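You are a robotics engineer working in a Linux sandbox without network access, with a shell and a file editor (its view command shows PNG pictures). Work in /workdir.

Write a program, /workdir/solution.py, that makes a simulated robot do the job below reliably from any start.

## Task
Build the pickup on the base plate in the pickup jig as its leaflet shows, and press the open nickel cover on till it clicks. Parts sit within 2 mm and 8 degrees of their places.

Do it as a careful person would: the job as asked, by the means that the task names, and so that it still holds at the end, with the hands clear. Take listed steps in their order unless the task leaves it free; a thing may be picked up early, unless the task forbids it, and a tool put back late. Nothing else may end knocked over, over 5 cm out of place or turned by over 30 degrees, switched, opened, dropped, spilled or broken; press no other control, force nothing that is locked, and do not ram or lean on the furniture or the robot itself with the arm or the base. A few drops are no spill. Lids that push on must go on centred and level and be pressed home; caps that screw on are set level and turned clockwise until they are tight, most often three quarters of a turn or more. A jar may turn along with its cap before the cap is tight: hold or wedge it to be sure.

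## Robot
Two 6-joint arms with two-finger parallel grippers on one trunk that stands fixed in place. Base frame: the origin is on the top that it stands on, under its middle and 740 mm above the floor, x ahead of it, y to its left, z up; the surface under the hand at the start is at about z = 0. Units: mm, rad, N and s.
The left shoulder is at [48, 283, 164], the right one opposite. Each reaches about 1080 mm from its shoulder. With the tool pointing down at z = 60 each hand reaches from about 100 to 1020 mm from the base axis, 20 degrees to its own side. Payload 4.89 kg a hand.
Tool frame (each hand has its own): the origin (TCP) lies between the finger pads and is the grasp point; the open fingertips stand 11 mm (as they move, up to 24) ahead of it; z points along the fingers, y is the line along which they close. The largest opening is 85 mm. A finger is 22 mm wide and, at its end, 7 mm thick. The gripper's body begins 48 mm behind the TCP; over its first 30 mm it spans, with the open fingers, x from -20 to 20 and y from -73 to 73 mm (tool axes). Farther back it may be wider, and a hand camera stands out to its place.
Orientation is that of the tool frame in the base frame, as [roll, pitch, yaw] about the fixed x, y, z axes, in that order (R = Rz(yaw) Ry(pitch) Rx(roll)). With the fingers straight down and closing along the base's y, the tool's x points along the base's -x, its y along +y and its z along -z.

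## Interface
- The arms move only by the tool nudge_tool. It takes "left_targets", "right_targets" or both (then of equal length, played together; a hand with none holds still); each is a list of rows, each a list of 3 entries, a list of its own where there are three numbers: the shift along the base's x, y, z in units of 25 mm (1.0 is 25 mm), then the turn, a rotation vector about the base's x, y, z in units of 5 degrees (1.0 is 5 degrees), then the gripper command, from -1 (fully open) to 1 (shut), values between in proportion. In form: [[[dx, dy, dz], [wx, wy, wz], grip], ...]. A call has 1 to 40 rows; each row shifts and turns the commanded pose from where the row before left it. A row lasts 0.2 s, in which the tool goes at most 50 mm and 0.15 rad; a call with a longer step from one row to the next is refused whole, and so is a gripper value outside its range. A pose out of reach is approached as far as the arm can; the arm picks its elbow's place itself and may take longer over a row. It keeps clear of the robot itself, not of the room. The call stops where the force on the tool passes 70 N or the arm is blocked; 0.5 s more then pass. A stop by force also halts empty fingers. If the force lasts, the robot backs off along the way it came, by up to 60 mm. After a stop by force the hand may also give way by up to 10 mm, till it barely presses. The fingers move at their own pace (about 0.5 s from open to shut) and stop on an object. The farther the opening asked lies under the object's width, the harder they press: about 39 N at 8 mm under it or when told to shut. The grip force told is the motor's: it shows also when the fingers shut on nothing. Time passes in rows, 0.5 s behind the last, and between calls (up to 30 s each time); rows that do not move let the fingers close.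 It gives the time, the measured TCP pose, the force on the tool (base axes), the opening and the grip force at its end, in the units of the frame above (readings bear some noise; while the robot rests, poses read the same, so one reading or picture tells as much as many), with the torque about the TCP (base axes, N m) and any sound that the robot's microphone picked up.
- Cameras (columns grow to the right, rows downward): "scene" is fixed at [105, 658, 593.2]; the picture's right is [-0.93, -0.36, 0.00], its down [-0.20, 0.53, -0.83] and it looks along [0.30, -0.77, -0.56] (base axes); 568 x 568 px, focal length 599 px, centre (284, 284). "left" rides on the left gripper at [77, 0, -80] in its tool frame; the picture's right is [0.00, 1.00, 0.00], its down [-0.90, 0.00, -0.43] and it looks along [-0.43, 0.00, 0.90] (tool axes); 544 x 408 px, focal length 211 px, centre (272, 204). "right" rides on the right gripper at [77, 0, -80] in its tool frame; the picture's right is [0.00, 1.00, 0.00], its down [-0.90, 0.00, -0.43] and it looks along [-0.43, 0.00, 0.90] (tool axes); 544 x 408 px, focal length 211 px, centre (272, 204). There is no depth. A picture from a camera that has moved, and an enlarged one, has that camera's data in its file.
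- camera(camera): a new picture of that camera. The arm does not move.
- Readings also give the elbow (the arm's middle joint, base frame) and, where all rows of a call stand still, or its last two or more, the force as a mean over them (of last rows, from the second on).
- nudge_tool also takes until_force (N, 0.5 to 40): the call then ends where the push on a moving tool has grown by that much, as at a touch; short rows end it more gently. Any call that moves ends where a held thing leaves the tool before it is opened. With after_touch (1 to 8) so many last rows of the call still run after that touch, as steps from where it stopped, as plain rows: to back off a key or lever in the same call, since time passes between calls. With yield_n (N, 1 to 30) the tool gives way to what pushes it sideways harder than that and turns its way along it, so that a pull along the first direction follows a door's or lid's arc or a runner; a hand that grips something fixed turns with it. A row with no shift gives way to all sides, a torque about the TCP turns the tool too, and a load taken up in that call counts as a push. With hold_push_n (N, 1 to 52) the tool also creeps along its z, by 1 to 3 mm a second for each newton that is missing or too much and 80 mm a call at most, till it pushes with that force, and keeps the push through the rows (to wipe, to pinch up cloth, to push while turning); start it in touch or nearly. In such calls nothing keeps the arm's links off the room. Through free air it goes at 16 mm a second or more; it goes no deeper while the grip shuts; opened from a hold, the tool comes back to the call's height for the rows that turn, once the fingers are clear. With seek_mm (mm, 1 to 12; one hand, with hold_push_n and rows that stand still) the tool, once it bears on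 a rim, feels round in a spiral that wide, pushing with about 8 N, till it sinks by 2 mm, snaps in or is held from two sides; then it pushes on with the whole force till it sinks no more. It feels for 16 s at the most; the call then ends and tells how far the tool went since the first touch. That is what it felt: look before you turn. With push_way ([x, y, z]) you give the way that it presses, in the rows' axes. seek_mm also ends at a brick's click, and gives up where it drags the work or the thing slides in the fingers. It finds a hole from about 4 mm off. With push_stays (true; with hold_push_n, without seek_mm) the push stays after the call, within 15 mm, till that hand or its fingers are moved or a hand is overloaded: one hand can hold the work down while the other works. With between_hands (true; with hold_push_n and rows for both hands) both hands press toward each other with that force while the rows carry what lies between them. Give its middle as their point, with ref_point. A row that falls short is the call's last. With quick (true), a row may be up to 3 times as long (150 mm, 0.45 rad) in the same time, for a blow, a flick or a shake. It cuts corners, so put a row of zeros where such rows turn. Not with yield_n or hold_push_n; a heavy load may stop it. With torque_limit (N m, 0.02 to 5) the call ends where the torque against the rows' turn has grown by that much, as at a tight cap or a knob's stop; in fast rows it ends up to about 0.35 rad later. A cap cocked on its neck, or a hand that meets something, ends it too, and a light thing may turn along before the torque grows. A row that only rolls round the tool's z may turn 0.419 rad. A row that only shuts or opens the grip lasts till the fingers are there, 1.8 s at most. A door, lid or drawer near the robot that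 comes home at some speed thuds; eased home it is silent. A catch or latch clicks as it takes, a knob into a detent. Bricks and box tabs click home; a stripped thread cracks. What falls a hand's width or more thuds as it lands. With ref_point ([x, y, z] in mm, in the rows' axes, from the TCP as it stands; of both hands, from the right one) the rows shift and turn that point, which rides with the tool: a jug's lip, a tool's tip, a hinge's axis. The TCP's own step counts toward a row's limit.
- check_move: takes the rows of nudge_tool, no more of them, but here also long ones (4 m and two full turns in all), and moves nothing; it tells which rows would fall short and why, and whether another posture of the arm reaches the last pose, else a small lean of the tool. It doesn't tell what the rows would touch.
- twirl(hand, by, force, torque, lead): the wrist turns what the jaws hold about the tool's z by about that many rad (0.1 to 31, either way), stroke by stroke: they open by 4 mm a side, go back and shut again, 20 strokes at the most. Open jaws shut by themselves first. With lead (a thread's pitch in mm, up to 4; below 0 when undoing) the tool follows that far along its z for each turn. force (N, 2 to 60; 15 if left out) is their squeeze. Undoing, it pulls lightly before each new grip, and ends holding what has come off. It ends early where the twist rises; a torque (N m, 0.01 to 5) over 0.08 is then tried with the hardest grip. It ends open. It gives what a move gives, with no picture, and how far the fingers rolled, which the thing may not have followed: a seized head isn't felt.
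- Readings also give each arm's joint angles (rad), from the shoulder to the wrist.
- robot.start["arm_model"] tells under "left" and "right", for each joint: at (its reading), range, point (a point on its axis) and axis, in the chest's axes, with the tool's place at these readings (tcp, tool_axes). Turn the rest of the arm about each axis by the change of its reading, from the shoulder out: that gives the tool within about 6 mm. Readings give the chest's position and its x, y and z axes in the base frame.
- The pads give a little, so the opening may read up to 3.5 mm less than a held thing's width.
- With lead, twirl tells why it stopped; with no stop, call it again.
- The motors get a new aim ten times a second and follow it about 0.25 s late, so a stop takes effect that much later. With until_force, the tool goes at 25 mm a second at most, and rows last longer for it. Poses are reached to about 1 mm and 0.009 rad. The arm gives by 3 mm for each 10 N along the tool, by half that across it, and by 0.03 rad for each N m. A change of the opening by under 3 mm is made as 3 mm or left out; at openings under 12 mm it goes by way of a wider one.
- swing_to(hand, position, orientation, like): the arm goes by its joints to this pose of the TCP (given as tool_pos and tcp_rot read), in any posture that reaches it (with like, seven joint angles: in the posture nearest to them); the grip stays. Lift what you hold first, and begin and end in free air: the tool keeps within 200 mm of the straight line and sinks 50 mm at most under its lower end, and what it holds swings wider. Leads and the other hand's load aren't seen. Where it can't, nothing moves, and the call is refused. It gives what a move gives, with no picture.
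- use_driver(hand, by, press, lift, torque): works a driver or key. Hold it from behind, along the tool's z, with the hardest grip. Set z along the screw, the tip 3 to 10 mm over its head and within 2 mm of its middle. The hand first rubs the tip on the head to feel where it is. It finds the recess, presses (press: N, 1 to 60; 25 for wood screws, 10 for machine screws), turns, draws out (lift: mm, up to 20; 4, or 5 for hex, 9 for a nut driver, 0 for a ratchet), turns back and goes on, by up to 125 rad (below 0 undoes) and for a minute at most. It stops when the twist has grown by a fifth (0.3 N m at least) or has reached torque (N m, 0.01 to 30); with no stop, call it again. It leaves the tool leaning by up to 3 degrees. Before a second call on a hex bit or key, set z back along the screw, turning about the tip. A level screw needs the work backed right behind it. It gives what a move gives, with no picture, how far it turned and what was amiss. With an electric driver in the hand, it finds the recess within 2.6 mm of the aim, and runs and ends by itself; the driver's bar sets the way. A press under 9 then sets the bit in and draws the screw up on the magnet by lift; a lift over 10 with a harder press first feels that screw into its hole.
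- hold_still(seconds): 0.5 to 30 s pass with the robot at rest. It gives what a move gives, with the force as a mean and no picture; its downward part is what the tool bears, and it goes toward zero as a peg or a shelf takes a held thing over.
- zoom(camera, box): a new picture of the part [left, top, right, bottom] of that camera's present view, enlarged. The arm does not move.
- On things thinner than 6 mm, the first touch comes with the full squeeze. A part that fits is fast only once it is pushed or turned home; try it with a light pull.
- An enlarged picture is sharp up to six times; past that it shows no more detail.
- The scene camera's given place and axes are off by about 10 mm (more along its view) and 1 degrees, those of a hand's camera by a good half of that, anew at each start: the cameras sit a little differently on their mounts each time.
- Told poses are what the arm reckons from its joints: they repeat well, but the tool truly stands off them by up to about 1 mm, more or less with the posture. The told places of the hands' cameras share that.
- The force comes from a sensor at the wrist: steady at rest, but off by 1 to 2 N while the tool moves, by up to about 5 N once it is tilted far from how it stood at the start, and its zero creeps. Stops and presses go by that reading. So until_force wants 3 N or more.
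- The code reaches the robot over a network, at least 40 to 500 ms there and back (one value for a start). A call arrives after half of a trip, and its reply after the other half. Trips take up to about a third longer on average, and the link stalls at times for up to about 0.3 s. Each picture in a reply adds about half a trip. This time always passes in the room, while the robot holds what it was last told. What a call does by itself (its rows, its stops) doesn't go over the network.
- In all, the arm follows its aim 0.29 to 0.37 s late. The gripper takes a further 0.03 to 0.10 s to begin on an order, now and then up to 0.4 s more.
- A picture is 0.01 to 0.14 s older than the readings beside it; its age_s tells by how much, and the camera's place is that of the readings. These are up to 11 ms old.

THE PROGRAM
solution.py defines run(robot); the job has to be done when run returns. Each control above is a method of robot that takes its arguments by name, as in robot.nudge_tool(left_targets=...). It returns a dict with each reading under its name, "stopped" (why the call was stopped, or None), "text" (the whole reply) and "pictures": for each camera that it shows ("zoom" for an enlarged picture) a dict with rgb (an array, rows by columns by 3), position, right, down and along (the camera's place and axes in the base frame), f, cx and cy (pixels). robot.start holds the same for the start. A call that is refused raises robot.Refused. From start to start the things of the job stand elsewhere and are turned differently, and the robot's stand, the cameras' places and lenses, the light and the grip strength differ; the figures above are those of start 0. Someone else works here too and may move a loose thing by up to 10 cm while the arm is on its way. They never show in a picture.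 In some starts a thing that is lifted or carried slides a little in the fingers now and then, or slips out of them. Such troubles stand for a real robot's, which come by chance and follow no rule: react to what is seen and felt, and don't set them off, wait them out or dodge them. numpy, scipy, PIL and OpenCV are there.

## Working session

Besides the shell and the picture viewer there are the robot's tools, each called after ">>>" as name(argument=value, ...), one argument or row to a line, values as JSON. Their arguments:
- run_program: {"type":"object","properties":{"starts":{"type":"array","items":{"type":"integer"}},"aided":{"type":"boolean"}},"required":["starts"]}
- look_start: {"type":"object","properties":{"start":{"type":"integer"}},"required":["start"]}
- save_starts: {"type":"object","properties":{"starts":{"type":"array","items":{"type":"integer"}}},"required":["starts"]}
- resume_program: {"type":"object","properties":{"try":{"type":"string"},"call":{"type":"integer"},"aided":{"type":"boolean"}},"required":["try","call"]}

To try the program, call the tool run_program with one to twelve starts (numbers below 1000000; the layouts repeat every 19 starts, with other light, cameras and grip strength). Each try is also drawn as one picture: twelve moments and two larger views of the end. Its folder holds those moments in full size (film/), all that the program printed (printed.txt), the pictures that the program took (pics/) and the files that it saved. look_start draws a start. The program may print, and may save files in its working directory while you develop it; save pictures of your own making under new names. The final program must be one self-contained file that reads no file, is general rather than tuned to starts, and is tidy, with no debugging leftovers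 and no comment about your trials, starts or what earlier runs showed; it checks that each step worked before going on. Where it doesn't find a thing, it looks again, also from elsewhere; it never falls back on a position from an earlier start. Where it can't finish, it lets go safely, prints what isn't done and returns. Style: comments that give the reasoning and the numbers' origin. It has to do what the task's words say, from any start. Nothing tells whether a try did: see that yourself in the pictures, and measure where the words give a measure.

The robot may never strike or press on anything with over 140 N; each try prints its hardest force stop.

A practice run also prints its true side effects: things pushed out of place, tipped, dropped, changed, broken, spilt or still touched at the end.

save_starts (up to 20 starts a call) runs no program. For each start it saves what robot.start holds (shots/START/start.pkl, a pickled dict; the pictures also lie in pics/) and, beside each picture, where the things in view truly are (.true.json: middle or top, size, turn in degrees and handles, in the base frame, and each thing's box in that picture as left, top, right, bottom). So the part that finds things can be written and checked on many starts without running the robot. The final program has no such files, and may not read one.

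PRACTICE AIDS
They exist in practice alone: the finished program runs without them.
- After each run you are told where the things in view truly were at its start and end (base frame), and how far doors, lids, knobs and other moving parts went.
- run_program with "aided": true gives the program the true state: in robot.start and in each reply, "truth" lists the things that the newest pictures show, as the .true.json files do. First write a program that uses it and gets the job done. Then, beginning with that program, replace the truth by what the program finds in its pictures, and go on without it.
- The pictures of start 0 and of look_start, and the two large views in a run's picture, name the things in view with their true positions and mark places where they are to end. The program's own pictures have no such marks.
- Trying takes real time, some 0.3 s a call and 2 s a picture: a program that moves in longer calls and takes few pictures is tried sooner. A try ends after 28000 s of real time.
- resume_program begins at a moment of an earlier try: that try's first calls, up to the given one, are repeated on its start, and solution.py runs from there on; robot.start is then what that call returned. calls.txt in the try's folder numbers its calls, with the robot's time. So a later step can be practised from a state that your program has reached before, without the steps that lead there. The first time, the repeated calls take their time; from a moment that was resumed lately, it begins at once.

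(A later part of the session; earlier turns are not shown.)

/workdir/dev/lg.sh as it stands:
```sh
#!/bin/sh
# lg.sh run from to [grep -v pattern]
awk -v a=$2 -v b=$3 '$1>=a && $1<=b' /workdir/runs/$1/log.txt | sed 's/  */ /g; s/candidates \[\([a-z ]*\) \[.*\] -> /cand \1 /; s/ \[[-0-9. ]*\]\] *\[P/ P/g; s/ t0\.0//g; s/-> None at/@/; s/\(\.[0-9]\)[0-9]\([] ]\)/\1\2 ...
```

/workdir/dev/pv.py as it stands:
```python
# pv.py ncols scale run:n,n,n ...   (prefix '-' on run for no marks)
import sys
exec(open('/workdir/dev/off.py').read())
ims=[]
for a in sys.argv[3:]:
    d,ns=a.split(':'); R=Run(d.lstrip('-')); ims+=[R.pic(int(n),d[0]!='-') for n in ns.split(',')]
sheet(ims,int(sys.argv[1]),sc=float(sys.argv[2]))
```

>>> run_program(
  starts=[112,113,114,115,116,117,118,119,120,121,122,123],
  aided=false,
)

```text
start 112: the program ran to its end; ended at 730 s after 514 calls; force stops 0; side effects: none; picture: runs/039_start112/film.png
truly, at the start (base frame, mm): bar magnet middle [260.0, 104.0, 16.0], turned -90.0 degrees; maple spacer middle [229.0, 100.0, 16.0], turned -89.0 degrees; maple spacer middle [312.0, 100.0, 16.0], turned -90.0 degrees; cream slug coil middle [382.0, 25.0, 6.0], turned 91.0 degrees; black screw coil middle [397.0, -122.0, 6.0], turned -66.0 degrees; pole slug middle [149.0, -190.0, 7.0], turned -168.0 degrees; pole slug middle [264.0, 46.0, 7.0], turned -127.0 degrees; pole slug middle [221.0, -14.0, 7.0], turned -160.0 degrees; pole slug middle [419.0, -35.0, 7.0], turned 166.0 degrees; pole slug middle [327.0, -141.0, 7.0], turned -28.0 degrees; open nickel cover middle [144.0, 23.0, 9.0], turned 62.0 degrees; pickup leaflet middle [568.0, -47.0, 133.0], turned -88.0 degrees; brass tuner washer middle [350.0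, 290.0, 15.0], turned -90.0 degrees; brass tuner washer middle [350.0, 330.0, 15.0], turned -90.0 degrees; brass tuner washer middle [350.0, 370.0, 15.0], turned -90.0 degrees; white bone nut middle [415.0, 425.0, 5.0], turned -90.0 degrees
truly, at the end (base frame, mm): bar magnet middle [286.0, -50.0, 28.0], turned -90.0 degrees; maple spacer middle [298.0, -51.0, 28.0], turned -90.0 degrees; maple spacer middle [273.0, -52.0, 28.0], turned -90.0 degrees; cream slug coil middle [276.0, -51.0, 35.0], turned 90.0 degrees; black screw coil middle [295.0, -52.0, 35.0], turned -90.0 degrees; pole slug middle [276.0, -56.0, 38.0], turned -123.0 degrees; pole slug middle [276.0, -26.0, 38.0], turned -140.0 degrees; pole slug middle [276.0, -76.0, 38.0], turned -162.0 degrees; pole slug middle [276.0, -46.0, 38.0], turned -114.0 degrees; pole slug middle [276.0, -36.0, 38.0], turned 165.0 degrees; pole slug middle [276.0, -66.0, 38.0], turned -16.0 degrees; open nickel cover middle [285.0, -51.0, 35.0], turned 90.0 degrees; pickup base plate middle [291.0, -64.0, 24.0], turned -90.0 degrees; pickup leaflet middle [568.0, -47.0, 133.0], turned -88.0 degrees; ukulele tuner middle [269.0, 268.0, 21.0], turned -90.0 degrees; tuner nut middle [200.0, 268.0, 3.0], turned -90.0 degrees
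 calls 514 t 730.3 retries 0

start 113: the program ran to its end; ended at 1201 s after 782 calls; force stops 0; side effects: none; picture: runs/039_start113/film.png
truly, at the start (base frame, mm): bar magnet middle [327.0, 47.0, 16.0], turned -79.0 degrees; maple spacer middle [279.0, 52.0, 16.0], turned -89.0 degrees; maple spacer middle [362.0, 50.0, 16.0], turned -90.0 degrees; cream slug coil middle [478.0, -16.0, 6.0], turned -151.0 degrees; black screw coil middle [241.0, -98.0, 6.0], turned 21.0 degrees; pole slug middle [406.0, -78.0, 7.0], turned 116.0 degrees; pole slug middle [419.0, -103.0, 7.0], turned 160.0 degrees; pole slug middle [400.0, -23.0, 7.0], turned -73.0 degrees; open nickel cover middle [488.0, -145.0, 9.0], turned -78.0 degrees; cracked bridge middle [355.0, -450.0, 8.0], turned -90.0 degrees; pickup leaflet middle [629.0, -100.0, 133.0], turned -90.0 degrees; brass thumb screw middle [320.0, -547.0, 62.0], turned -90.0 degrees; brass tuner washer middle [400.0, 240.0, 15.0], turned -90.0 degrees; brass tuner washer middle [400.0, 280.0, 15.0], turned -90.0 degrees; tuner leaflet middle [629.0, 510.0, 133.0], turned -90.0 degrees; white bone nut middle [465.0, 375.0, 5.0], turned -90.0 degrees
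truly, at the end (base frame, mm): bar magnet middle [335.0, -100.0, 28.0], turned -90.0 degrees; maple spacer middle [323.0, -100.0, 28.0], turned 93.0 degrees; maple spacer middle [348.0, -101.0, 28.0], turned 91.0 degrees; cream slug coil middle [327.0, -100.0, 35.0], turned 90.0 degrees; black screw coil middle [345.0, -100.0, 35.0], turned 90.0 degrees; pole slug middle [327.0, -85.0, 38.0], turned 116.0 degrees; pole slug middle [326.0, -125.0, 38.0], turned 161.0 degrees; pole slug middle [327.0, -105.0, 38.0], turned -82.0 degrees; pole slug middle [326.0, -115.0, 38.0], turned 9.0 degrees; pole slug middle [326.0, -95.0, 38.0], turned 105.0 degrees; pole slug middle [326.0, -75.0, 38.0], turned -148.0 degrees; open nickel cover middle [336.0, -100.0, 35.0], turned -90.0 degrees; pickup base plate middle [341.0, -113.0, 24.0], turned -90.0 degrees; pickup leaflet middle [629.0, -100.0, 133.0], turned -90.0 degrees; ukulele tuner middle [319.0, 218.0, 21.0], turned -90.0 degrees; cracked bridge middle [355.0, -450.0, 8.0], turned -90.0 degrees
 calls 782 t 1201.3 retries 2

start 114: the program ran to its end; ended at 859 s after 649 calls; force stops 0; side effects: none; picture: runs/039_start114/film.png
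truly, at the start (base frame, mm): bar magnet middle [306.0, 158.0, 16.0], turned -92.0 degrees; maple spacer middle [278.0, 150.0, 16.0], turned -90.0 degrees; maple spacer middle [362.0, 150.0, 16.0], turned -90.0 degrees; cream slug coil middle [454.0, -200.0, 6.0], turned -1.0 degrees; black screw coil middle [205.0, -15.0, 6.0], turned -102.0 degrees; pole slug middle [439.0, -125.0, 7.0], turned 94.0 degrees; open nickel cover middle [457.0, -32.0, 9.0], turned 16.0 degrees; pickup leaflet middle [629.0, 0.0, 133.0], turned -90.0 degrees; tuner leaflet middle [629.0, 610.0, 133.0], turned -90.0 degrees; white bone nut middle [465.0, 475.0, 5.0], turned -90.0 degrees; cracked bridge middle [355.0, -350.0, 8.0], turned -90.0 degrees; resonator leaflet middle [629.0, -600.0, 133.0], turned -90.0 degrees; brass thumb screw middle [320.0, -447.0, 62.0], turned -90.0 degrees; pickup base plate middle [341.0, -13.0, 24.0], turned -90.0 degrees
truly, at the end (base frame, mm): bar magnet middle [334.0, 0.0, 28.0], turned 90.0 degrees; maple spacer middle [349.0, -2.0, 28.0], turned -90.0 degrees; maple spacer middle [323.0, -1.0, 28.0], turned -90.0 degrees; cream slug coil middle [326.0, -1.0, 35.0], turned -89.0 degrees; black screw coil middle [344.0, -1.0, 35.0], turned -90.0 degrees; pole slug middle [326.0, -26.0, 38.0], turned -126.0 degrees; pole slug middle [326.0, 4.0, 38.0], turned 100.0 degrees; pole slug middle [326.0, 14.0, 38.0], turned 142.0 degrees; pole slug middle [326.0, 24.0, 38.0], turned 45.0 degrees; pole slug middle [326.0, -6.0, 38.0], turned 165.0 degrees; pole slug middle [326.0, -16.0, 38.0], turned 101.0 degrees; open nickel cover middle [335.0, -1.0, 35.0], turned 91.0 degrees; pickup base plate middle [341.0, -14.0, 24.0], turned -90.0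 degrees; pickup leaflet middle [629.0, 0.0, 133.0], turned -90.0 degrees; ukulele tuner middle [319.0, 318.0, 21.0], turned -90.0 degrees; tuner nut middle [250.0, 318.0, 3.0], turned -90.0 degrees
 calls 649 t 858.5 retries 5

start 115: the program ran to its end; ended at 1563 s after 858 calls; force stops 0; side effects: none; picture: runs/039_start115/film.png
truly, at the start (base frame, mm): bar magnet middle [329.0, 648.0, 16.0], turned -97.0 degrees; maple spacer middle [278.0, 650.0, 16.0], turned -90.0 degrees; maple spacer middle [362.0, 650.0, 16.0], turned -90.0 degrees; cream slug coil middle [296.0, 742.0, 6.0], turned -109.0 degrees; black screw coil middle [236.0, 492.0, 6.0], turned 24.0 degrees; open nickel cover middle [401.0, 746.0, 9.0], turned -169.0 degrees; resonator leaflet middle [629.0, -100.0, 133.0], turned -90.0 degrees; cover plate middle [320.0, -20.0, 66.0], turned -90.0 degrees; brass thumb screw middle [320.0, 53.0, 62.0], turned -90.0 degrees; brass thumb screw middle [320.0, -93.0, 62.0], turned -90.0 degrees; resonator ukulele middle [320.0, -177.0, 39.0], turned -90.0 degrees; tuner nut middle [250.0, 918.0, 3.0], turned -90.0 degrees; tuner nut middle [250.0, 968.0, 3.0], turned -90.0 degrees; tuner nut middle [250.0, 868.0, 3.0], turned -90.0 degrees; ukulele tuner middle [319.0, 918.0, 21.0], turned -90.0 degrees; ukulele tuner middle [319.0, 968.0, 21.0], turned -90.0 degrees
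truly, at the end (base frame, mm): bar magnet middle [336.0, 500.0, 28.0], turned -90.0 degrees; maple spacer middle [347.0, 499.0, 28.0], turned -90.0 degrees; maple spacer middle [321.0, 500.0, 28.0], turned -90.0 degrees; cream slug coil middle [326.0, 499.0, 35.0], turned -90.0 degrees; black screw coil middle [344.0, 499.0, 35.0], turned 90.0 degrees; pole slug middle [326.0, 504.0, 38.0], turned -156.0 degrees; pole slug middle [326.0, 524.0, 38.0], turned -24.0 degrees; pole slug middle [325.0, 494.0, 38.0], turned 149.0 degrees; pole slug middle [326.0, 484.0, 38.0], turned 177.0 degrees; pole slug middle [325.0, 514.0, 38.0], turned -46.0 degrees; pole slug middle [325.0, 474.0, 38.0], turned 166.0 degrees; open nickel cover middle [336.0, 499.0, 35.0], turned -90.0 degrees; pickup base plate middle [341.0, 486.0, 24.0], turned -90.0 degrees; pickup leaflet middle [621.0, 516.0, 133.0], turned -89.0 degrees; ukulele tuner middle [319.0, 818.0, 21.0], turned -90.0 degrees; tuner nut middle [250.0, 818.0, 3.0], turned -90.0 degrees
 calls 858 t 1562.4 retries 2

start 116: the program ran to its end; ended at 854 s after 477 calls; force stops 0; side effects: none; picture: runs/039_start116/film.png
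truly, at the start (base frame, mm): bar magnet middle [327.0, 156.0, 16.0], turned -91.0 degrees; maple spacer middle [282.0, 151.0, 16.0], turned -91.0 degrees; maple spacer middle [362.0, 150.0, 16.0], turned -90.0 degrees; cream slug coil middle [200.0, -128.0, 6.0], turned 24.0 degrees; black screw coil middle [178.0, -225.0, 6.0], turned -91.0 degrees; pole slug middle [474.0, -76.0, 7.0], turned 27.0 degrees; pole slug middle [455.0, 105.0, 7.0], turned 155.0 degrees; pole slug middle [438.0, -60.0, 7.0], turned 34.0 degrees; open nickel cover middle [460.0, -135.0, 9.0], turned 89.0 degrees; pickup leaflet middle [614.0, 61.0, 133.0], turned -86.0 degrees; brass tuner washer middle [400.0, 340.0, 15.0], turned -90.0 degrees; brass tuner washer middle [400.0, 380.0, 15.0], turned -90.0 degrees; cracked bridge middle [355.0, -350.0, 8.0], turned -90.0 degrees; brass tuner washer middle [400.0, 420.0, 15.0], turned -90.0 degrees; white bone nut middle [465.0, 475.0, 5.0], turned -90.0 degrees; pickup base plate middle [341.0, -13.0, 24.0], turned -90.0 degrees
truly, at the end (base frame, mm): bar magnet middle [336.0, -1.0, 28.0], turned 90.0 degrees; maple spacer middle [348.0, -1.0, 28.0], turned -90.0 degrees; maple spacer middle [323.0, -1.0, 28.0], turned -90.0 degrees; cream slug coil middle [326.0, -1.0, 35.0], turned 90.0 degrees; black screw coil middle [345.0, -2.0, 35.0], turned -90.0 degrees; pole slug middle [326.0, 4.0, 38.0], turned 25.0 degrees; pole slug middle [327.0, -17.0, 38.0], turned 26.0 degrees; pole slug middle [326.0, -27.0, 38.0], turned -72.0 degrees; pole slug middle [326.0, 13.0, 38.0], turned 155.0 degrees; pole slug middle [326.0, -6.0, 38.0], turned 112.0 degrees; pole slug middle [326.0, 24.0, 38.0], turned 40.0 degrees; open nickel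 cover middle [335.0, -1.0, 35.0], turned 90.0 degrees; pickup base plate middle [341.0, -14.0, 24.0], turned -90.0 degrees; pickup leaflet middle [614.0, 61.0, 133.0], turned -86.0 degrees; ukulele tuner middle [319.0, 318.0, 21.0], turned -90.0 degrees; tuner nut middle [250.0, 318.0, 3.0], turned -90.0 degrees
 calls 477 t 853.5 retries 0

start 117: the program ran to its end; ended at 760 s after 477 calls; force stops 0; side effects: none; picture: runs/039_start117/film.png
truly, at the start (base frame, mm): bar magnet middle [279.0, 205.0, 16.0], turned -90.0 degrees; maple spacer middle [228.0, 200.0, 16.0], turned -90.0 degrees; maple spacer middle [312.0, 200.0, 16.0], turned -90.0 degrees; cream slug coil middle [426.0, 158.0, 6.0], turned 102.0 degrees; pole slug middle [371.0, 150.0, 7.0], turned -53.0 degrees; pole slug middle [408.0, 103.0, 7.0], turned 62.0 degrees; pickup leaflet middle [578.0, 84.0, 133.0], turned -91.0 degrees; brass tuner washer middle [350.0, 390.0, 15.0], turned -90.0 degrees; brass tuner washer middle [350.0, 430.0, 15.0], turned -90.0 degrees; white bone nut middle [415.0, 525.0, 5.0], turned -90.0 degrees; brass tuner washer middle [350.0, 470.0, 15.0], turned -90.0 degrees; brass tuner washer middle [350.0, 510.0, 15.0], turned -90.0 degrees; tuner leaflet middle [579.0, 660.0, 133.0], turned -90.0 degrees; ukulele tuner middle [269.0, 368.0, 21.0], turned -90.0 degrees; ukulele tuner middle [269.0, 418.0, 21.0], turned -90.0 degrees; resonator leaflet middle [579.0, -550.0, 133.0], turned -90.0 degrees
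truly, at the end (base frame, mm): bar magnet middle [285.0, 49.0, 28.0], turned -90.0 degrees; maple spacer middle [297.0, 48.0, 28.0], turned -90.0 degrees; maple spacer middle [272.0, 49.0, 28.0], turned -90.0 degrees; cream slug coil middle [275.0, 50.0, 35.0], turned 91.0 degrees; black screw coil middle [294.0, 49.0, 35.0], turned -90.0 degrees; pole slug middle [276.0, 44.0, 38.0], turned -44.0 degrees; pole slug middle [275.0, 24.0, 38.0], turned -104.0 degrees; pole slug middle [275.0, 65.0, 38.0], turned 143.0 degrees; pole slug middle [275.0, 34.0, 38.0], turned 68.0 degrees; pole slug middle [275.0, 55.0, 38.0], turned -107.0 degrees; pole slug middle [275.0, 74.0, 38.0], turned -159.0 degrees; open nickel cover middle [284.0, 49.0, 35.0], turned 90.0 degrees; pickup base plate middle [290.0, 36.0, 24.0], turned -90.0 degrees; pickup leaflet middle [578.0, 84.0, 133.0], turned -91.0 degrees; ukulele tuner middle [269.0, 368.0, 21.0], turned -90.0 degrees; tuner nut middle [200.0, 368.0, 3.0], turned -90.0 degrees
 calls 477 t 759.7 retries 0

start 118: the program ran to its end; ended at 735 s after 522 calls; force stops 0; side effects: none; picture: runs/039_start118/film.png
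truly, at the start (base frame, mm): bar magnet middle [320.0, 250.0, 16.0], turned -90.0 degrees; maple spacer middle [278.0, 250.0, 16.0], turned -90.0 degrees; maple spacer middle [360.0, 249.0, 16.0], turned -86.0 degrees; cream slug coil middle [414.0, -42.0, 6.0], turned -130.0 degrees; black screw coil middle [208.0, -7.0, 6.0], turned 85.0 degrees; pole slug middle [432.0, 11.0, 7.0], turned -99.0 degrees; pole slug middle [394.0, -157.0, 7.0], turned -178.0 degrees; open nickel cover middle [451.0, 147.0, 9.0], turned 107.0 degrees; pickup leaflet middle [623.0, 120.0, 133.0], turned -91.0 degrees; resonator leaflet middle [629.0, -500.0, 133.0], turned -90.0 degrees; brass thumb screw middle [320.0, -347.0, 62.0], turned -90.0 degrees; pickup base plate middle [341.0, 87.0, 24.0], turned -90.0 degrees; cracked bridge middle [355.0, -250.0, 8.0], turned -90.0 degrees; cover plate middle [320.0, -420.0, 66.0], turned -90.0 degrees; brass tuner washer middle [400.0, 440.0, 15.0], turned -90.0 degrees; brass thumb screw middle [320.0, -493.0, 62.0], turned -90.0 degrees
truly, at the end (base frame, mm): bar magnet middle [336.0, 101.0, 28.0], turned -90.0 degrees; maple spacer middle [348.0, 102.0, 28.0], turned -90.0 degrees; maple spacer middle [323.0, 101.0, 28.0], turned -90.0 degrees; cream slug coil middle [327.0, 101.0, 35.0], turned -90.0 degrees; black screw coil middle [344.0, 101.0, 35.0], turned 90.0 degrees; pole slug middle [327.0, 126.0, 38.0], turned -163.0 degrees; pole slug middle [326.0, 106.0, 38.0], turned 78.0 degrees; pole slug middle [326.0, 86.0, 38.0], turned -132.0 degrees; pole slug middle [327.0, 76.0, 38.0], turned -102.0 degrees; pole slug middle [327.0, 117.0, 38.0], turned -164.0 degrees; pole slug middle [327.0, 96.0, 38.0], turned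 132.0 degrees; open nickel cover middle [335.0, 101.0, 35.0], turned 90.0 degrees; pickup base plate middle [341.0, 88.0, 24.0], turned -90.0 degrees; pickup leaflet middle [623.0, 120.0, 133.0], turned -91.0 degrees; ukulele tuner middle [319.0, 418.0, 21.0], turned -90.0 degrees; tuner nut middle [250.0, 418.0, 3.0], turned -90.0 degrees
 calls 522 t 734.8 retries 0

start 119: the program ran to its end; ended at 748 s after 523 calls; force stops 0; side effects: none; picture: runs/039_start119/film.png
truly, at the start (base frame, mm): bar magnet middle [315.0, 45.0, 16.0], turned -91.0 degrees; maple spacer middle [278.0, 50.0, 16.0], turned -90.0 degrees; maple spacer middle [354.0, 52.0, 16.0], turned -89.0 degrees; cream slug coil middle [191.0, -1.0, 6.0], turned -165.0 degrees; black screw coil middle [175.0, -70.0, 6.0], turned -73.0 degrees; pole slug middle [423.0, -10.0, 7.0], turned -131.0 degrees; pole slug middle [396.0, -320.0, 7.0], turned -172.0 degrees; open nickel cover middle [434.0, -197.0, 9.0], turned 46.0 degrees; pickup leaflet middle [623.0, 19.0, 133.0], turned -91.0 degrees; brass tuner washer middle [400.0, 240.0, 15.0], turned -90.0 degrees; brass tuner washer middle [400.0, 280.0, 15.0], turned -90.0 degrees; pickup base plate middle [341.0, -113.0, 24.0], turned -90.0 degrees; brass tuner washer middle [400.0, 320.0, 15.0], turned -90.0 degrees; cracked bridge middle [355.0, -450.0, 8.0], turned -90.0 degrees; ukulele tuner middle [319.0, 218.0, 21.0], turned -90.0 degrees; white bone nut middle [465.0, 375.0, 5.0], turned -90.0 degrees
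truly, at the end (base frame, mm): bar magnet middle [336.0, -102.0, 28.0], turned 91.0 degrees; maple spacer middle [322.0, -100.0, 28.0], turned 90.0 degrees; maple spacer middle [347.0, -101.0, 28.0], turned 90.0 degrees; cream slug coil middle [326.0, -102.0, 35.0], turned -90.0 degrees; black screw coil middle [345.0, -102.0, 35.0], turned -90.0 degrees; pole slug middle [326.0, -76.0, 38.0], turned -141.0 degrees; pole slug middle [325.0, -87.0, 38.0], turned -133.0 degrees; pole slug middle [326.0, -117.0, 38.0], turned -73.0 degrees; pole slug middle [325.0, -97.0, 38.0], turned -168.0 degrees; pole slug middle [326.0, -126.0, 38.0], turned 81.0 degrees; pole slug middle [325.0, -106.0, 38.0], turned 163.0 degrees; open nickel cover middle [335.0, -101.0, 35.0], turned 91.0 degrees; pickup base plate middle [341.0, -114.0, 24.0], turned -90.0 degrees; pickup leaflet middle [623.0, 19.0, 133.0], turned -91.0 degrees; ukulele tuner middle [319.0, 218.0, 21.0], turned -90.0 degrees; tuner nut middle [250.0, 218.0, 3.0], turned -90.0 degrees
 calls 523 t 747.6 retries 2

start 120: the program ran to its end; ended at 890 s after 519 calls; force stops 0; side effects: none; picture: runs/039_start120/film.png
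truly, at the start (base frame, mm): bar magnet middle [325.0, 153.0, 16.0], turned -90.0 degrees; maple spacer middle [284.0, 150.0, 16.0], turned -91.0 degrees; maple spacer middle [362.0, 150.0, 16.0], turned -90.0 degrees; cream slug coil middle [227.0, 54.0, 6.0], turned -55.0 degrees; black screw coil middle [450.0, -4.0, 6.0], turned 78.0 degrees; pole slug middle [375.0, -87.0, 7.0], turned 162.0 degrees; pole slug middle [379.0, 214.0, 7.0], turned 15.0 degrees; pole slug middle [498.0, -109.0, 7.0], turned -84.0 degrees; open nickel cover middle [416.0, -229.0, 9.0], turned 80.0 degrees; pickup leaflet middle [629.0, 0.0, 133.0], turned -90.0 degrees; brass tuner washer middle [400.0, 340.0, 15.0], turned -90.0 degrees; brass tuner washer middle [400.0, 380.0, 15.0], turned -90.0 degrees; brass tuner washer middle [400.0, 420.0, 15.0], turned -90.0 degrees; white bone nut middle [465.0, 475.0, 5.0], turned -90.0 degrees; cracked bridge middle [355.0, -350.0, 8.0], turned -90.0 degrees; pickup base plate middle [341.0, -13.0, 24.0], turned -90.0 degrees
truly, at the end (base frame, mm): bar magnet middle [335.0, -2.0, 28.0], turned 91.0 degrees; maple spacer middle [348.0, -1.0, 28.0], turned -90.0 degrees; maple spacer middle [324.0, 0.0, 28.0], turned -90.0 degrees; cream slug coil middle [327.0, -1.0, 35.0], turned -90.0 degrees; black screw coil middle [344.0, 0.0, 35.0], turned 90.0 degrees; pole slug middle [327.0, 4.0, 38.0], turned 7.0 degrees; pole slug middle [326.0, -26.0, 38.0], turned -166.0 degrees; pole slug middle [327.0, 14.0, 38.0], turned 77.0 degrees; pole slug middle [326.0, -16.0, 38.0], turned -30.0 degrees; pole slug middle [326.0, -6.0, 38.0], turned -84.0 degrees; pole slug middle [326.0, 25.0, 38.0], turned 47.0 degrees; open nickel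 cover middle [335.0, -1.0, 35.0], turned 90.0 degrees; pickup base plate middle [341.0, -14.0, 24.0], turned -90.0 degrees; pickup leaflet middle [629.0, 0.0, 133.0], turned -90.0 degrees; ukulele tuner middle [319.0, 318.0, 21.0], turned -90.0 degrees; tuner nut middle [250.0, 318.0, 3.0], turned -90.0 degrees
 calls 519 t 889.6 retries 0

start 121: the program ran to its end; ended at 745 s after 476 calls; force stops 0; side effects: none; picture: runs/039_start121/film.png
truly, at the start (base frame, mm): bar magnet middle [273.0, 99.0, 16.0], turned -81.0 degrees; maple spacer middle [228.0, 100.0, 16.0], turned -90.0 degrees; maple spacer middle [312.0, 100.0, 16.0], turned -90.0 degrees; black screw coil middle [398.0, -36.0, 6.0], turned -109.0 degrees; pole slug middle [384.0, -102.0, 7.0], turned -155.0 degrees; pole slug middle [377.0, -126.0, 7.0], turned 173.0 degrees; pole slug middle [440.0, -128.0, 7.0], turned -3.0 degrees; pole slug middle [415.0, -195.0, 7.0], turned -147.0 degrees; open nickel cover middle [160.0, 27.0, 9.0], turned 12.0 degrees; pickup leaflet middle [579.0, -50.0, 133.0], turned -90.0 degrees; brass tuner washer middle [350.0, 290.0, 15.0], turned -90.0 degrees; resonator leaflet middle [579.0, -650.0, 133.0], turned -90.0 degrees; brass tuner washer middle [350.0, 330.0, 15.0], turned -90.0 degrees; brass tuner washer middle [350.0, 370.0, 15.0], turned -90.0 degrees; ukulele tuner middle [269.0, 268.0, 21.0], turned -90.0 degrees; white bone nut middle [415.0, 425.0, 5.0], turned -90.0 degrees
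truly, at the end (base frame, mm): bar magnet middle [286.0, -51.0, 28.0], turned -90.0 degrees; maple spacer middle [298.0, -52.0, 28.0], turned -90.0 degrees; maple spacer middle [273.0, -51.0, 28.0], turned -90.0 degrees; cream slug coil middle [276.0, -51.0, 35.0], turned 90.0 degrees; black screw coil middle [295.0, -51.0, 35.0], turned -90.0 degrees; pole slug middle [276.0, -37.0, 38.0], turned -156.0 degrees; pole slug middle [277.0, -26.0, 38.0], turned -170.0 degrees; pole slug middle [277.0, -76.0, 38.0], turned 149.0 degrees; pole slug middle [276.0, -46.0, 38.0], turned 6.0 degrees; pole slug middle [276.0, -56.0, 38.0], turned -3.0 degrees; pole slug middle [277.0, -66.0, 38.0], turned -146.0 degrees; open nickel cover middle [285.0, -51.0, 35.0], turned 90.0 degrees; pickup base plate middle [291.0, -64.0, 24.0], turned -90.0 degrees; pickup leaflet middle [579.0, -50.0, 133.0], turned -90.0 degrees; ukulele tuner middle [269.0, 268.0, 21.0], turned -90.0 degrees; tuner nut middle [200.0, 268.0, 3.0], turned -90.0 degrees
 calls 476 t 744.5 retries 0

start 122: the program ran to its end; ended at 2215 s after 1310 calls; force stops 0; side effects: none; picture: runs/039_start122/film.png
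truly, at the start (base frame, mm): bar magnet middle [307.0, 52.0, 16.0], turned -90.0 degrees; maple spacer middle [278.0, 50.0, 16.0], turned -90.0 degrees; maple spacer middle [362.0, 50.0, 16.0], turned -90.0 degrees; cream slug coil middle [460.0, -30.0, 6.0], turned 147.0 degrees; black screw coil middle [473.0, -241.0, 6.0], turned -133.0 degrees; pole slug middle [373.0, 2.0, 6.0], turned -61.0 degrees; pole slug middle [402.0, 13.0, 7.0], turned 135.0 degrees; pole slug middle [390.0, -199.0, 7.0], turned 69.0 degrees; open nickel cover middle [446.0, -112.0, 9.0], turned 67.0 degrees; pickup leaflet middle [629.0, -100.0, 133.0], turned -90.0 degrees; brass tuner washer middle [400.0, 240.0, 15.0], turned -90.0 degrees; brass tuner washer middle [400.0, 280.0, 15.0], turned -90.0 degrees; cracked bridge middle [355.0, -450.0, 8.0], turned -90.0 degrees; brass thumb screw middle [320.0, -547.0, 62.0], turned -90.0 degrees; brass tuner washer middle [400.0, 320.0, 15.0], turned -90.0 degrees; ukulele tuner middle [319.0, 218.0, 21.0], turned -90.0 degrees
truly, at the end (base frame, mm): bar magnet middle [336.0, -101.0, 28.0], turned -90.0 degrees; maple spacer middle [322.0, -101.0, 28.0], turned 90.0 degrees; maple spacer middle [347.0, -101.0, 28.0], turned 91.0 degrees; cream slug coil middle [327.0, -101.0, 35.0], turned 90.0 degrees; black screw coil middle [345.0, -101.0, 35.0], turned -90.0 degrees; pole slug middle [327.0, -96.0, 38.0], turned -45.0 degrees; pole slug middle [327.0, -127.0, 38.0], turned 99.0 degrees; pole slug middle [327.0, -76.0, 38.0], turned 7.0 degrees; pole slug middle [327.0, -107.0, 38.0], turned 72.0 degrees; pole slug middle [327.0, -116.0, 38.0], turned 120.0 degrees; pole slug middle [327.0, -86.0, 38.0], turned -83.0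 degrees; open nickel cover middle [335.0, -101.0, 35.0], turned 90.0 degrees; pickup base plate middle [341.0, -114.0, 24.0], turned -90.0 degrees; pickup leaflet middle [629.0, -100.0, 133.0], turned -90.0 degrees; ukulele tuner middle [319.0, 218.0, 21.0], turned -90.0 degrees; tuner nut middle [250.0, 218.0, 3.0], turned -90.0 degrees
 calls 1310 t 2214.9 retries 7

start 123: the program ran to its end; ended at 1098 s after 687 calls; force stops 0; side effects: none; picture: runs/039_start123/film.png
truly, at the start (base frame, mm): bar magnet middle [270.0, 200.0, 16.0], turned -90.0 degrees; maple spacer middle [228.0, 200.0, 16.0], turned -90.0 degrees; maple spacer middle [312.0, 200.0, 16.0], turned -90.0 degrees; cream slug coil middle [97.0, 78.0, 6.0], turned 132.0 degrees; black screw coil middle [392.0, 205.0, 6.0], turned 176.0 degrees; pole slug middle [433.0, -7.0, 7.0], turned -136.0 degrees; pole slug middle [370.0, 104.0, 7.0], turned 176.0 degrees; open nickel cover middle [293.0, 310.0, 9.0], turned -8.0 degrees; pickup leaflet middle [579.0, 50.0, 133.0], turned -90.0 degrees; tuner leaflet middle [579.0, 660.0, 133.0], turned -90.0 degrees; white bone nut middle [415.0, 525.0, 5.0], turned -90.0 degrees; brass tuner washer middle [350.0, 430.0, 15.0], turned -90.0 degrees; brass tuner washer middle [350.0, 390.0, 15.0], turned -90.0 degrees; brass tuner washer middle [350.0, 470.0, 15.0], turned -90.0 degrees; brass tuner washer middle [350.0, 510.0, 15.0], turned -90.0 degrees; pickup base plate middle [291.0, 37.0, 24.0], turned -90.0 degrees
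truly, at the end (base frame, mm): bar magnet middle [286.0, 51.0, 28.0], turned -90.0 degrees; maple spacer middle [273.0, 50.0, 28.0], turned 91.0 degrees; maple spacer middle [298.0, 50.0, 28.0], turned 90.0 degrees; cream slug coil middle [276.0, 50.0, 35.0], turned 90.0 degrees; black screw coil middle [295.0, 51.0, 35.0], turned 90.0 degrees; pole slug middle [276.0, 46.0, 38.0], turned -135.0 degrees; pole slug middle [276.0, 25.0, 38.0], turned 164.0 degrees; pole slug middle [276.0, 36.0, 38.0], turned -112.0 degrees; pole slug middle [276.0, 55.0, 38.0], turned -137.0 degrees; pole slug middle [277.0, 75.0, 38.0], turned 165.0 degrees; pole slug middle [277.0, 65.0, 38.0], turned -159.0 degrees; open nickel cover middle [286.0, 51.0, 35.0], turned -90.0 degrees; pickup base plate middle [291.0, 38.0, 24.0], turned -90.0 degrees; pickup leaflet middle [579.0, 50.0, 133.0], turned -90.0 degrees; ukulele tuner middle [269.0, 368.0, 21.0], turned -90.0 degrees; tuner nut middle [200.0, 368.0, 3.0], turned -90.0 degrees
 calls 687 t 1098.1 retries 2
```

```bash
cd /workdir; python dev/sm.py 039 1500; grep -c "!! snap" runs/039*/log.txt | cut -d: -f2 | tr '\n' ' '
```

```text
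039_start112:  || creamcoil(-9,0): 216 check_holdF; 216 park; 228 seatedF; || : 514 END t=730  ;
039_start113:  || creamcoil(-9,0): 208 turn overturned coil P(478.6 -16.1 10.9 y-60.8 t0.0; 249 seatedF; || cover: 518 X put 'part slipped out of fingers'); 523 seatedF; 543 X put 'part slipped out of fingers'); 548 seatedF; 636 turn overturned cover P(487.9 -52.5 17.0 y30.7 t0.0; 677 seatedF; 687 turn overturned cover P(176.5 -103.6 17.0 y-78.4 t0.0; 708 seatedF; 714 turn tipped cover P(180.2 -105.9 41.2 y-78.0 t0.0; 736 seatedF; || : 782 END t=1201  ;
039_start114:  || spacer(-12.6,0): 127 seatedF; 143 X grasp 'fingers did not close on spacer'); 149 seatedF; 166 park; 178 seatedF; || blackcoil(9,0): 258 X grasp 'black coil is no longer there'); 258 X take 'black coil is no longer there'); 264 seatedF; 285 check_holdF; 285 park; 296 seatedF; || slug(-5): 464 X put 'part slipped out of fingers'); 469 seatedF; || : 649 END t=858  ;
039_start115:  || blackcoil(9,0): 178 park; 190 seatedF; || creamcoil(-9,0): 255 insertF; || slug(-25): 304 X grasp 'part slipped out of fingers'); 310 seatedF; 338 insertF; || slug(15): 505 park; 517 seatedF; || slug(25): 713 turn tumbled slug P(181.7 544.5 2.5 y-76.1 t0.0; 754 seatedF; 760 turn tumbled slug P(444.8 505.9 2.5 y5.0 t0.0; 781 seatedF; || : 858 END t=1562  ;
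039_start116:  || : 477 END t=853  ;
039_start117:  || : 477 END t=759  ;
039_start118:  || blackcoil(9,0): 186 check_holdF; 186 park; 198 seatedF; || : 522 END t=734  ;
039_start119:  || creamcoil(-9,0): 202 X grasp 'cream coil is no longer there'); 202 X take 'cream coil is no longer there'); 208 seatedF; || : 523 END t=747  ;
039_start120:  || cover: 484 insertF; 494 insertF; || : 519 END t=889  ;
039_start121:  || : 476 END t=744  ;
039_start122:  || slug(-25): 267 X put 'part slipped out of fingers'); 272 seatedF; 282 turn tumbled slug P(372.6 1.9 7.0 y-2.7 t44.8; 325 seatedF; || slug(-5): 421 turn tumbled slug P(309.4 -21.3 1.9 y-3.2 t0.0; 462 seatedF; || slug(5): 539 turn tumbled slug P(381.0 -171.8 1.9 y6.0 t0.0; 639 seatedF; 661 turn tumbled slug P(171.9 -53.3 1.9 y1.3 t0.0; 706 seatedF; 732 turn tumbled slug P(284.0 149.1 1.9 y-87.9 t0.0; 753 seatedF; || slug(15): 871 turn tumbled slug P(236.0 -117.6 1.9 y-13.6 t0.0; 912 seatedF; 930 turn tumbled slug P(184.9 79.7 1.9 y-3.0 t0.0; 941 X set_down 'part slipped out of fingers'); 946 seatedF; 960 turn tumbled slug P(129.7 83.6 1.9 y-94.9 t0.0; 1001 seatedF; 1011 turn tumbled slug P(175.7 10.1 1.9 y18.8 t0.0; 1032 seatedF; || slug(25): 1114 turn tumbled slug P(165.9 -161.9 1.9 y8.2 t0.0; 1155 seatedF; 1165 turn tumbled slug P(175.8 71.3 1.9 y8.9 t0.0; 1174 X grasp 'fingers did not close on tumbled slug'); 1180 seatedF; 1190 turn tumbled slug P(175.6 71.4 1.9 y7.5 t0.0; 1199 X grasp 'fingers did not close on tumbled slug'); 1205 seatedF; 1215 turn tumbled slug P(174.6 71.7 1.9 y9.2 t0.0; 1236 seatedF; || : 1310 END t=2214  ;
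039_start123:  || magnet: 93 seatedF; 110 park; 122 seatedF; || spacer(-12.6,0): 175 check_holdF; 175 park; 186 seatedF; 199 X grasp 'spacer is no longer there'); 199 X take 'spacer is no longer there'); 205 seatedF; || spacer(12.6,0): 257 check_holdF; 257 park; 268 seatedF; || cover: 632 check_holdF; 632 park; 643 seatedF; || : 687 END t=1098  ;
1 1 1 1 1 1 1 1 1 1 1 1 
```

```bash
cd /workdir; W=175 sh dev/lg.sh 039_start113 186 275 "open_to\|lower\| match\|survey" | head -30; echo; W=175 sh dev/lg.sh 039_start113 510 690 "open_to\|lower\| match" | head -60
```

```text
 189 line_up [black coil(9, 0)] @ [345.1 -99.2 57.8] F [0.2 -0.6 0.4] w 67.5 q 36.1 
 190 insert [black coil 49.2] -> True
 196 seated [black coil(9, 0) V196] -> True
 196 > attempt [cream coil(-9, 0)] t=300
 196 cand cream coil [[P(478.4 -16.3 10.9 y-60.0 s0.94) P(240.4 -98.3 10.9 y-68.0 s0.85) [230.0 -95.5 359.9]]]
 200 confirm [cream coil P(478.4 -16.3 10.9 y-60.0 s0.94) [409.9 -95.3 358.0]] -> None m0.9 P(478.9 -16.3 11.0 y-61.0 t2.2 s0.60)
 204 confirm [cream coil P(240.4 -98.3 10.9 y-68.0 s0.85) [230.0 -95.5 359.9]] -> None m0.0 P(238.5 -93.1 38.4 y-70.2 t6.3 s0.01)
 204 cand tipped coil [[P(363.4 -131.3 47.6 y-0.0 s0.64) P(558.4 106.6 31.6 y-80.0 s0.63) P(553.4 -305.3 47.6 y80.0 s0.62) P(363.4 -76.3 47.6 y-0.0 s0.61) [319.9 -96.4 359.1]]
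 204 cand overturned coil [[P(478.4 -16.3 10.9 y-60.0 s0.94) P(241.4 -98.3 10.9 y-68.0 s0.81) P(265.4 29.6 24.9 y-0.0 s0.61) P(557.4 15.6 10.9 y-12.0 s0.60) P(265.4 55.6 24.9 
 208 confirm [overturned coil P(478.4 -16.3 10.9 y-60.0 s0.94) [409.9 -95.3 358.0]] -> [overturned coil P(478.6 -16.1 10.9 y-60.8 s0.55) V206 True] m0.9 P(478.7 -16.2 11.2 y-6
 208 > turn_over [[overturned coil P(478.6 -16.1 10.9 y-60.8 s0.55) V206 True]] t=348
 226 free_spots [170] -> [[[175.3 100.1 -0.0] -92.1] [[175.3 -39.8 -0.0] -74.6] [[175.3 -39.8 -0.0] -89.6] [[165.3 -39.8 -0.0] -75.7] [[165.3 -29.8 -0.0] -75.0] [[165.3 -19.8 
 228 > grasp [G(0,0,0) P(478.6 -16.1 10.9 y-60.8 s0.55)] t=369
 238 take -> G(0,0,0)
 238 > set_down [[175.3 100.1 -0.0] R(y-92.1) 8.0] t=385
 249 seated [cream coil(-9, 0) V249] -> False
 249 > attempt [cream coil(-9, 0)] t=408
 251 cand cream coil [[P(177.4 99.6 10.9 y88.0 s0.92) [187.4 84.3 359.5]]]
 255 confirm [cream coil P(177.4 99.6 10.9 y88.0 s0.92) [187.4 84.3 359.5]] -> [cream coil P(176.6 100.1 10.9 y87.2 s0.84) V253 True] m0.9 P(176.6 100.0 11.2 y87.1 t2.5 s0.87)
 256 > grasp [G(0,0,0) P(176.6 100.1 10.9 y87.2 s0.84)] t=415
 266 take -> G(0,0,0)
 266 > put [cream coil(-9, 0)] t=435
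 271 seated [spacer(-12.6, 0) V271 0.5] -> True

 517 take -> G(0,0,0)
 517 > put [cover(0, 0)] t=730
 518 !! None stopped in row 6 (left hand): the held thing left the tool; the commanded pose is now the measured one
 518 X put Lost('the part slipped out of the fingers')
 523 seated [cover(0, 0) V523] -> False
 523 > attempt [cover(0, 0)] t=737
 525 cand cover [[P(467.0 -131.7 17.0 y-8.0 s0.96) [462.7 -137.3 357.9]]]
 529 confirm [cover P(467.0 -131.7 17.0 y-8.0 s0.96) [462.7 -137.3 357.9]] -> [cover P(466.7 -131.7 17.0 y-6.2 s0.56) V527 True] m0.9 P(466.7 -131.7 17.7 y-6.2 t0.4 s0.77)
 530 > grasp [G(0,0,0) P(466.7 -131.7 17.0 y-6.2 s0.56)] t=744
 540 take -> G(0,0,0)
 540 > put [cover(0, 0)] t=763
 543 !! None stopped in row 5 (left hand): the held thing left the tool; the commanded pose is now the measured one
 543 X put Lost('the part slipped out of the fingers')
 548 seated [cover(0, 0) V548] -> False
 548 > attempt [cover(0, 0)] t=770
 550 cand cover [[P(335.8 -99.3 17.0 y-0.0 s0.60) [360.5 -96.0 359.0]]]
 550 cand overturned cover [[P(338.8 -103.3 47.0 y-0.0 s0.60) [360.5 -96.0 359.0]]]
 550 cand tipped cover [[P(344.8 -105.3 55.2 y-0.0 s0.78) P(327.8 -97.3 55.2 y-0.0 s0.70) [360.5 -96.0 359.0]]]
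 554 confirm [tipped cover P(344.8 -105.3 55.2 y-0.0 s0.78) [360.5 -96.0 359.0]] -> None m0.6 P(345.1 -101.9 40.5 y0.3 t4.3 s0.55)
 558 confirm [tipped cover P(327.8 -97.3 55.2 y-0.0 s0.70) [360.5 -96.0 359.0]] -> None m0.6 P(323.9 -101.1 34.8 y0.2 t8.3 s0.58)
 562 confirm [cover P(335.8 -99.3 17.0 y-0.0 s0.60) [360.5 -96.0 359.0]] -> None m0.5 P(339.7 -102.1 36.9 y0.1 t1.8 s0.41)
 566 confirm [overturned cover P(338.8 -103.3 47.0 y-0.0 s0.60) [360.5 -96.0 359.0]] -> None m0.5 P(337.5 -103.9 45.5 y0.2 t0.7 s0.37)
 566 cand overturned cover [[P(489.4 -146.8 17.0 y12.0 s0.95) P(259.4 -435.8 17.0 y-0.0 s0.64) P(261.4 -418.8 47.0 y-0.0 s0.62) [290.1 -270.4 357.8]]]
 570 confirm [overturned cover P(489.4 -146.8 17.0 y12.0 s0.95) [379.6 -124.9 357.6]] -> None m0.1 P(484.1 -140.7 50.1 y8.0 t13.5 s0.06)
 570 cand tipped cover [[P(325.4 -97.8 55.2 y-0.0 s0.81) P(343.4 -97.8 41.2 y-0.0 s0.78) P(302.4 -87.8 71.2 y-0.0 s0.72) P(303.4 -126.8 41.2 y-0.0 s0.65) P(268.4 -421.8 41.2 y
 574 confirm [tipped cover P(325.4 -97.8 55.2 y-0.0 s0.81) [289.7 -125.7 358.3]] -> None m0.6 P(327.2 -102.3 42.4 y-0.2 t3.0 s0.56)
 578 confirm [tipped cover P(343.4 -97.8 41.2 y-0.0 s0.78) [379.6 -124.9 357.6]] -> None m0.6 P(344.8 -105.0 40.8 y0.1 t4.0 s0.52)
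 582 confirm [tipped cover P(302.4 -87.8 71.2 y-0.0 s0.72) [289.7 -125.7 358.3]] -> None m0.5 P(304.7 -80.0 51.1 y0.0 t1.0 s0.55)
 586 confirm [cover P(263.4 -420.8 47.0 y-0.0 s0.64) [290.1 -270.4 357.8]] -> None m0.5 P(260.1 -435.9 15.9 y0.1 t2.8 s0.33)
 590 confirm [cover P(334.4 -101.8 31.0 y-0.0 s0.61) [289.7 -125.7 358.3]] -> None m0.5 P(338.3 -108.1 47.4 y0.3 t9.9 s0.30)
 594 confirm [overturned cover P(259.4 -435.8 17.0 y-0.0 s0.64) [290.1 -270.4 357.8]] -> None m0.5 P(260.0 -435.2 29.6 y-1.1 t14.5 s0.31)
 598 confirm [overturned cover P(261.4 -418.8 47.0 y-0.0 s0.62) [290.1 -270.4 357.8]] -> None m0.5 P(259.9 -436.0 26.4 y-0.7 t14.1 s0.23)
 602 confirm [tipped cover P(303.4 -126.8 41.2 y-0.0 s0.65) [289.7 -125.7 358.3]] -> None m0.5 P(305.1 -122.3 51.7 y0.2 t1.9 s0.56)
 606 confirm [tipped cover P(268.4 -421.8 41.2 y-0.0 s0.64) [290.1 -270.4 357.8]] -> None m0.2 P(266.8 -429.0 42.0 y-0.7 t12.7 s0.28)
 610 confirm [tipped cover P(330.4 -40.8 41.2 y88.0 s0.62) [289.4 18.5 360.1]] -> None m0.5 P(333.3 -44.6 44.5 y90.0 t15.3 s0.61)
 610 > survey [] t=904
 628 cand cover [[P(486.6 -53.9 17.0 y32.0 s0.84) P(401.6 240.0 31.0 y-0.0 s0.67) P(266.6 -417.9 47.0 y-0.0 s0.62) [319.8 -239.9 357.3]]]
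 632 confirm [cover P(486.6 -53.9 17.0 y32.0 s0.84) [410.7 -95.8 358.7]] -> None m0.7 P(488.7 -53.4 16.8 y30.8 t5.6 s0.37)
 632 cand overturned cover [[P(487.6 -53.9 17.0 y32.0 s0.90) P(256.6 -426.9 31.0 y-0.0 s0.67) P(266.6 -414.9 47.0 y-0.0 s0.62) P(391.6 235.0 47.0 y-0.0 s0.61) [320.3 48.8 359.
 636 confirm [overturned cover P(487.6 -53.9 17.0 y32.0 s0.90) [410.7 -95.8 358.7]] -> [overturned cover P(487.9 -52.5 17.0 y30.7 s0.94) V634 True] m0.9 P(487.8 -52.5 17.7 y30
 636 > turn_over [[overturned cover P(487.9 -52.5 17.0 y30.7 s0.94) V634 True]] t=957
 636 > survey [] t=957
 654 free_spots [170] -> [[[175.6 -99.9 -0.0] -78.0] [[175.6 -109.9 -0.0] -78.5] [[175.6 -89.9 -0.0] -77.4] [[175.6 -119.9 -0.0] -78.9] [[175.6 -79.9 -0.0] -76.9] [[185.6 -159
 656 > grasp [G(0,0,0) P(487.9 -52.5 17.0 y30.7 s0.94)] t=978
 666 take -> G(0,0,0)
 666 > set_down [[175.6 -99.9 -0.0] R(y-78.0) 8.0] t=995
 677 seated [cover(0, 0) V677] -> False
 677 > attempt [cover(0, 0)] t=1017
 679 cand cover [[P(175.8 -103.9 17.0 y-80.0 s0.90) [186.4 -94.9 358.6]]]
 683 confirm [cover P(175.8 -103.9 17.0 y-80.0 s0.90) [186.4 -94.9 358.6]] -> None m0.8 P(177.2 -101.9 11.7 y-78.5 t13.9 s0.50)
 683 cand overturned cover [[P(175.8 -103.9 17.0 y-80.0 s0.90) [186.4 -94.9 358.6]]]
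 687 confirm [overturned cover P(175.8 -103.9 17.0 y-80.0 s0.90) [186.4 -94.9 358.6]] -> [overturned cover P(176.5 -103.6 17.0 y-78.4 s0.91) V685 True] m0.9 P(176.7 -103.4 18.
 687 > turn_over [[overturned cover P(176.5 -103.6 17.0 y-78.4 s0.91) V685 True]] t=1031
 687 > grasp [G(0,-65,-14) P(176.5 -103.6 17.0 y-78.4 s0.91)] t=1031
```

```bash
cd /workdir; python dev/pv.py 3 0.8 039_start113:198,200,206,208,527,529 2>&1 | tail -3; grep -n "calibrate\|tie_to\|END" runs/039_start113/log.txt runs/039_start122/log.txt runs/039_start115/log.txt | cut -c1-220
```

```text
runs/039_start113/log.txt:3:  36 calibrate [] -> True
runs/039_start113/log.txt:4:  41 tie_to_fingers [] -> True d[0.10 0.36 -0.00] s0.83
runs/039_start113/log.txt:563: 782 END t=1201  mount [ 4.39 -4.08 -0.45 -1.39 -9.62 -4.8 ] P(335.61 -99.85 25.95 y-0.0 t0.0 s0.00)
runs/039_start122/log.txt:3:  36 calibrate [] -> True
runs/039_start122/log.txt:4:  41 tie_to_fingers [] -> True d[0.35 0.21 0.00] s0.81
runs/039_start122/log.txt:864:1310 END t=2214  mount [ 0.67  4.03 10.75  7.78  3.04  1.38] P(335.78 -100.80 25.55 y-0.1 t0.0 s0.00)
runs/039_start115/log.txt:3:  36 calibrate [] -> True
runs/039_start115/log.txt:4:  41 tie_to_fingers [] -> True d[-0.15 -0.46 0.00] s0.63
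runs/039_start115/log.txt:577: 858 END t=1562  mount [-5.51 -1.43  7.37  6.44 -0.88  4.53] P(334.34 500.15 26.13 y-0.1 t0.0 s0.00)
```

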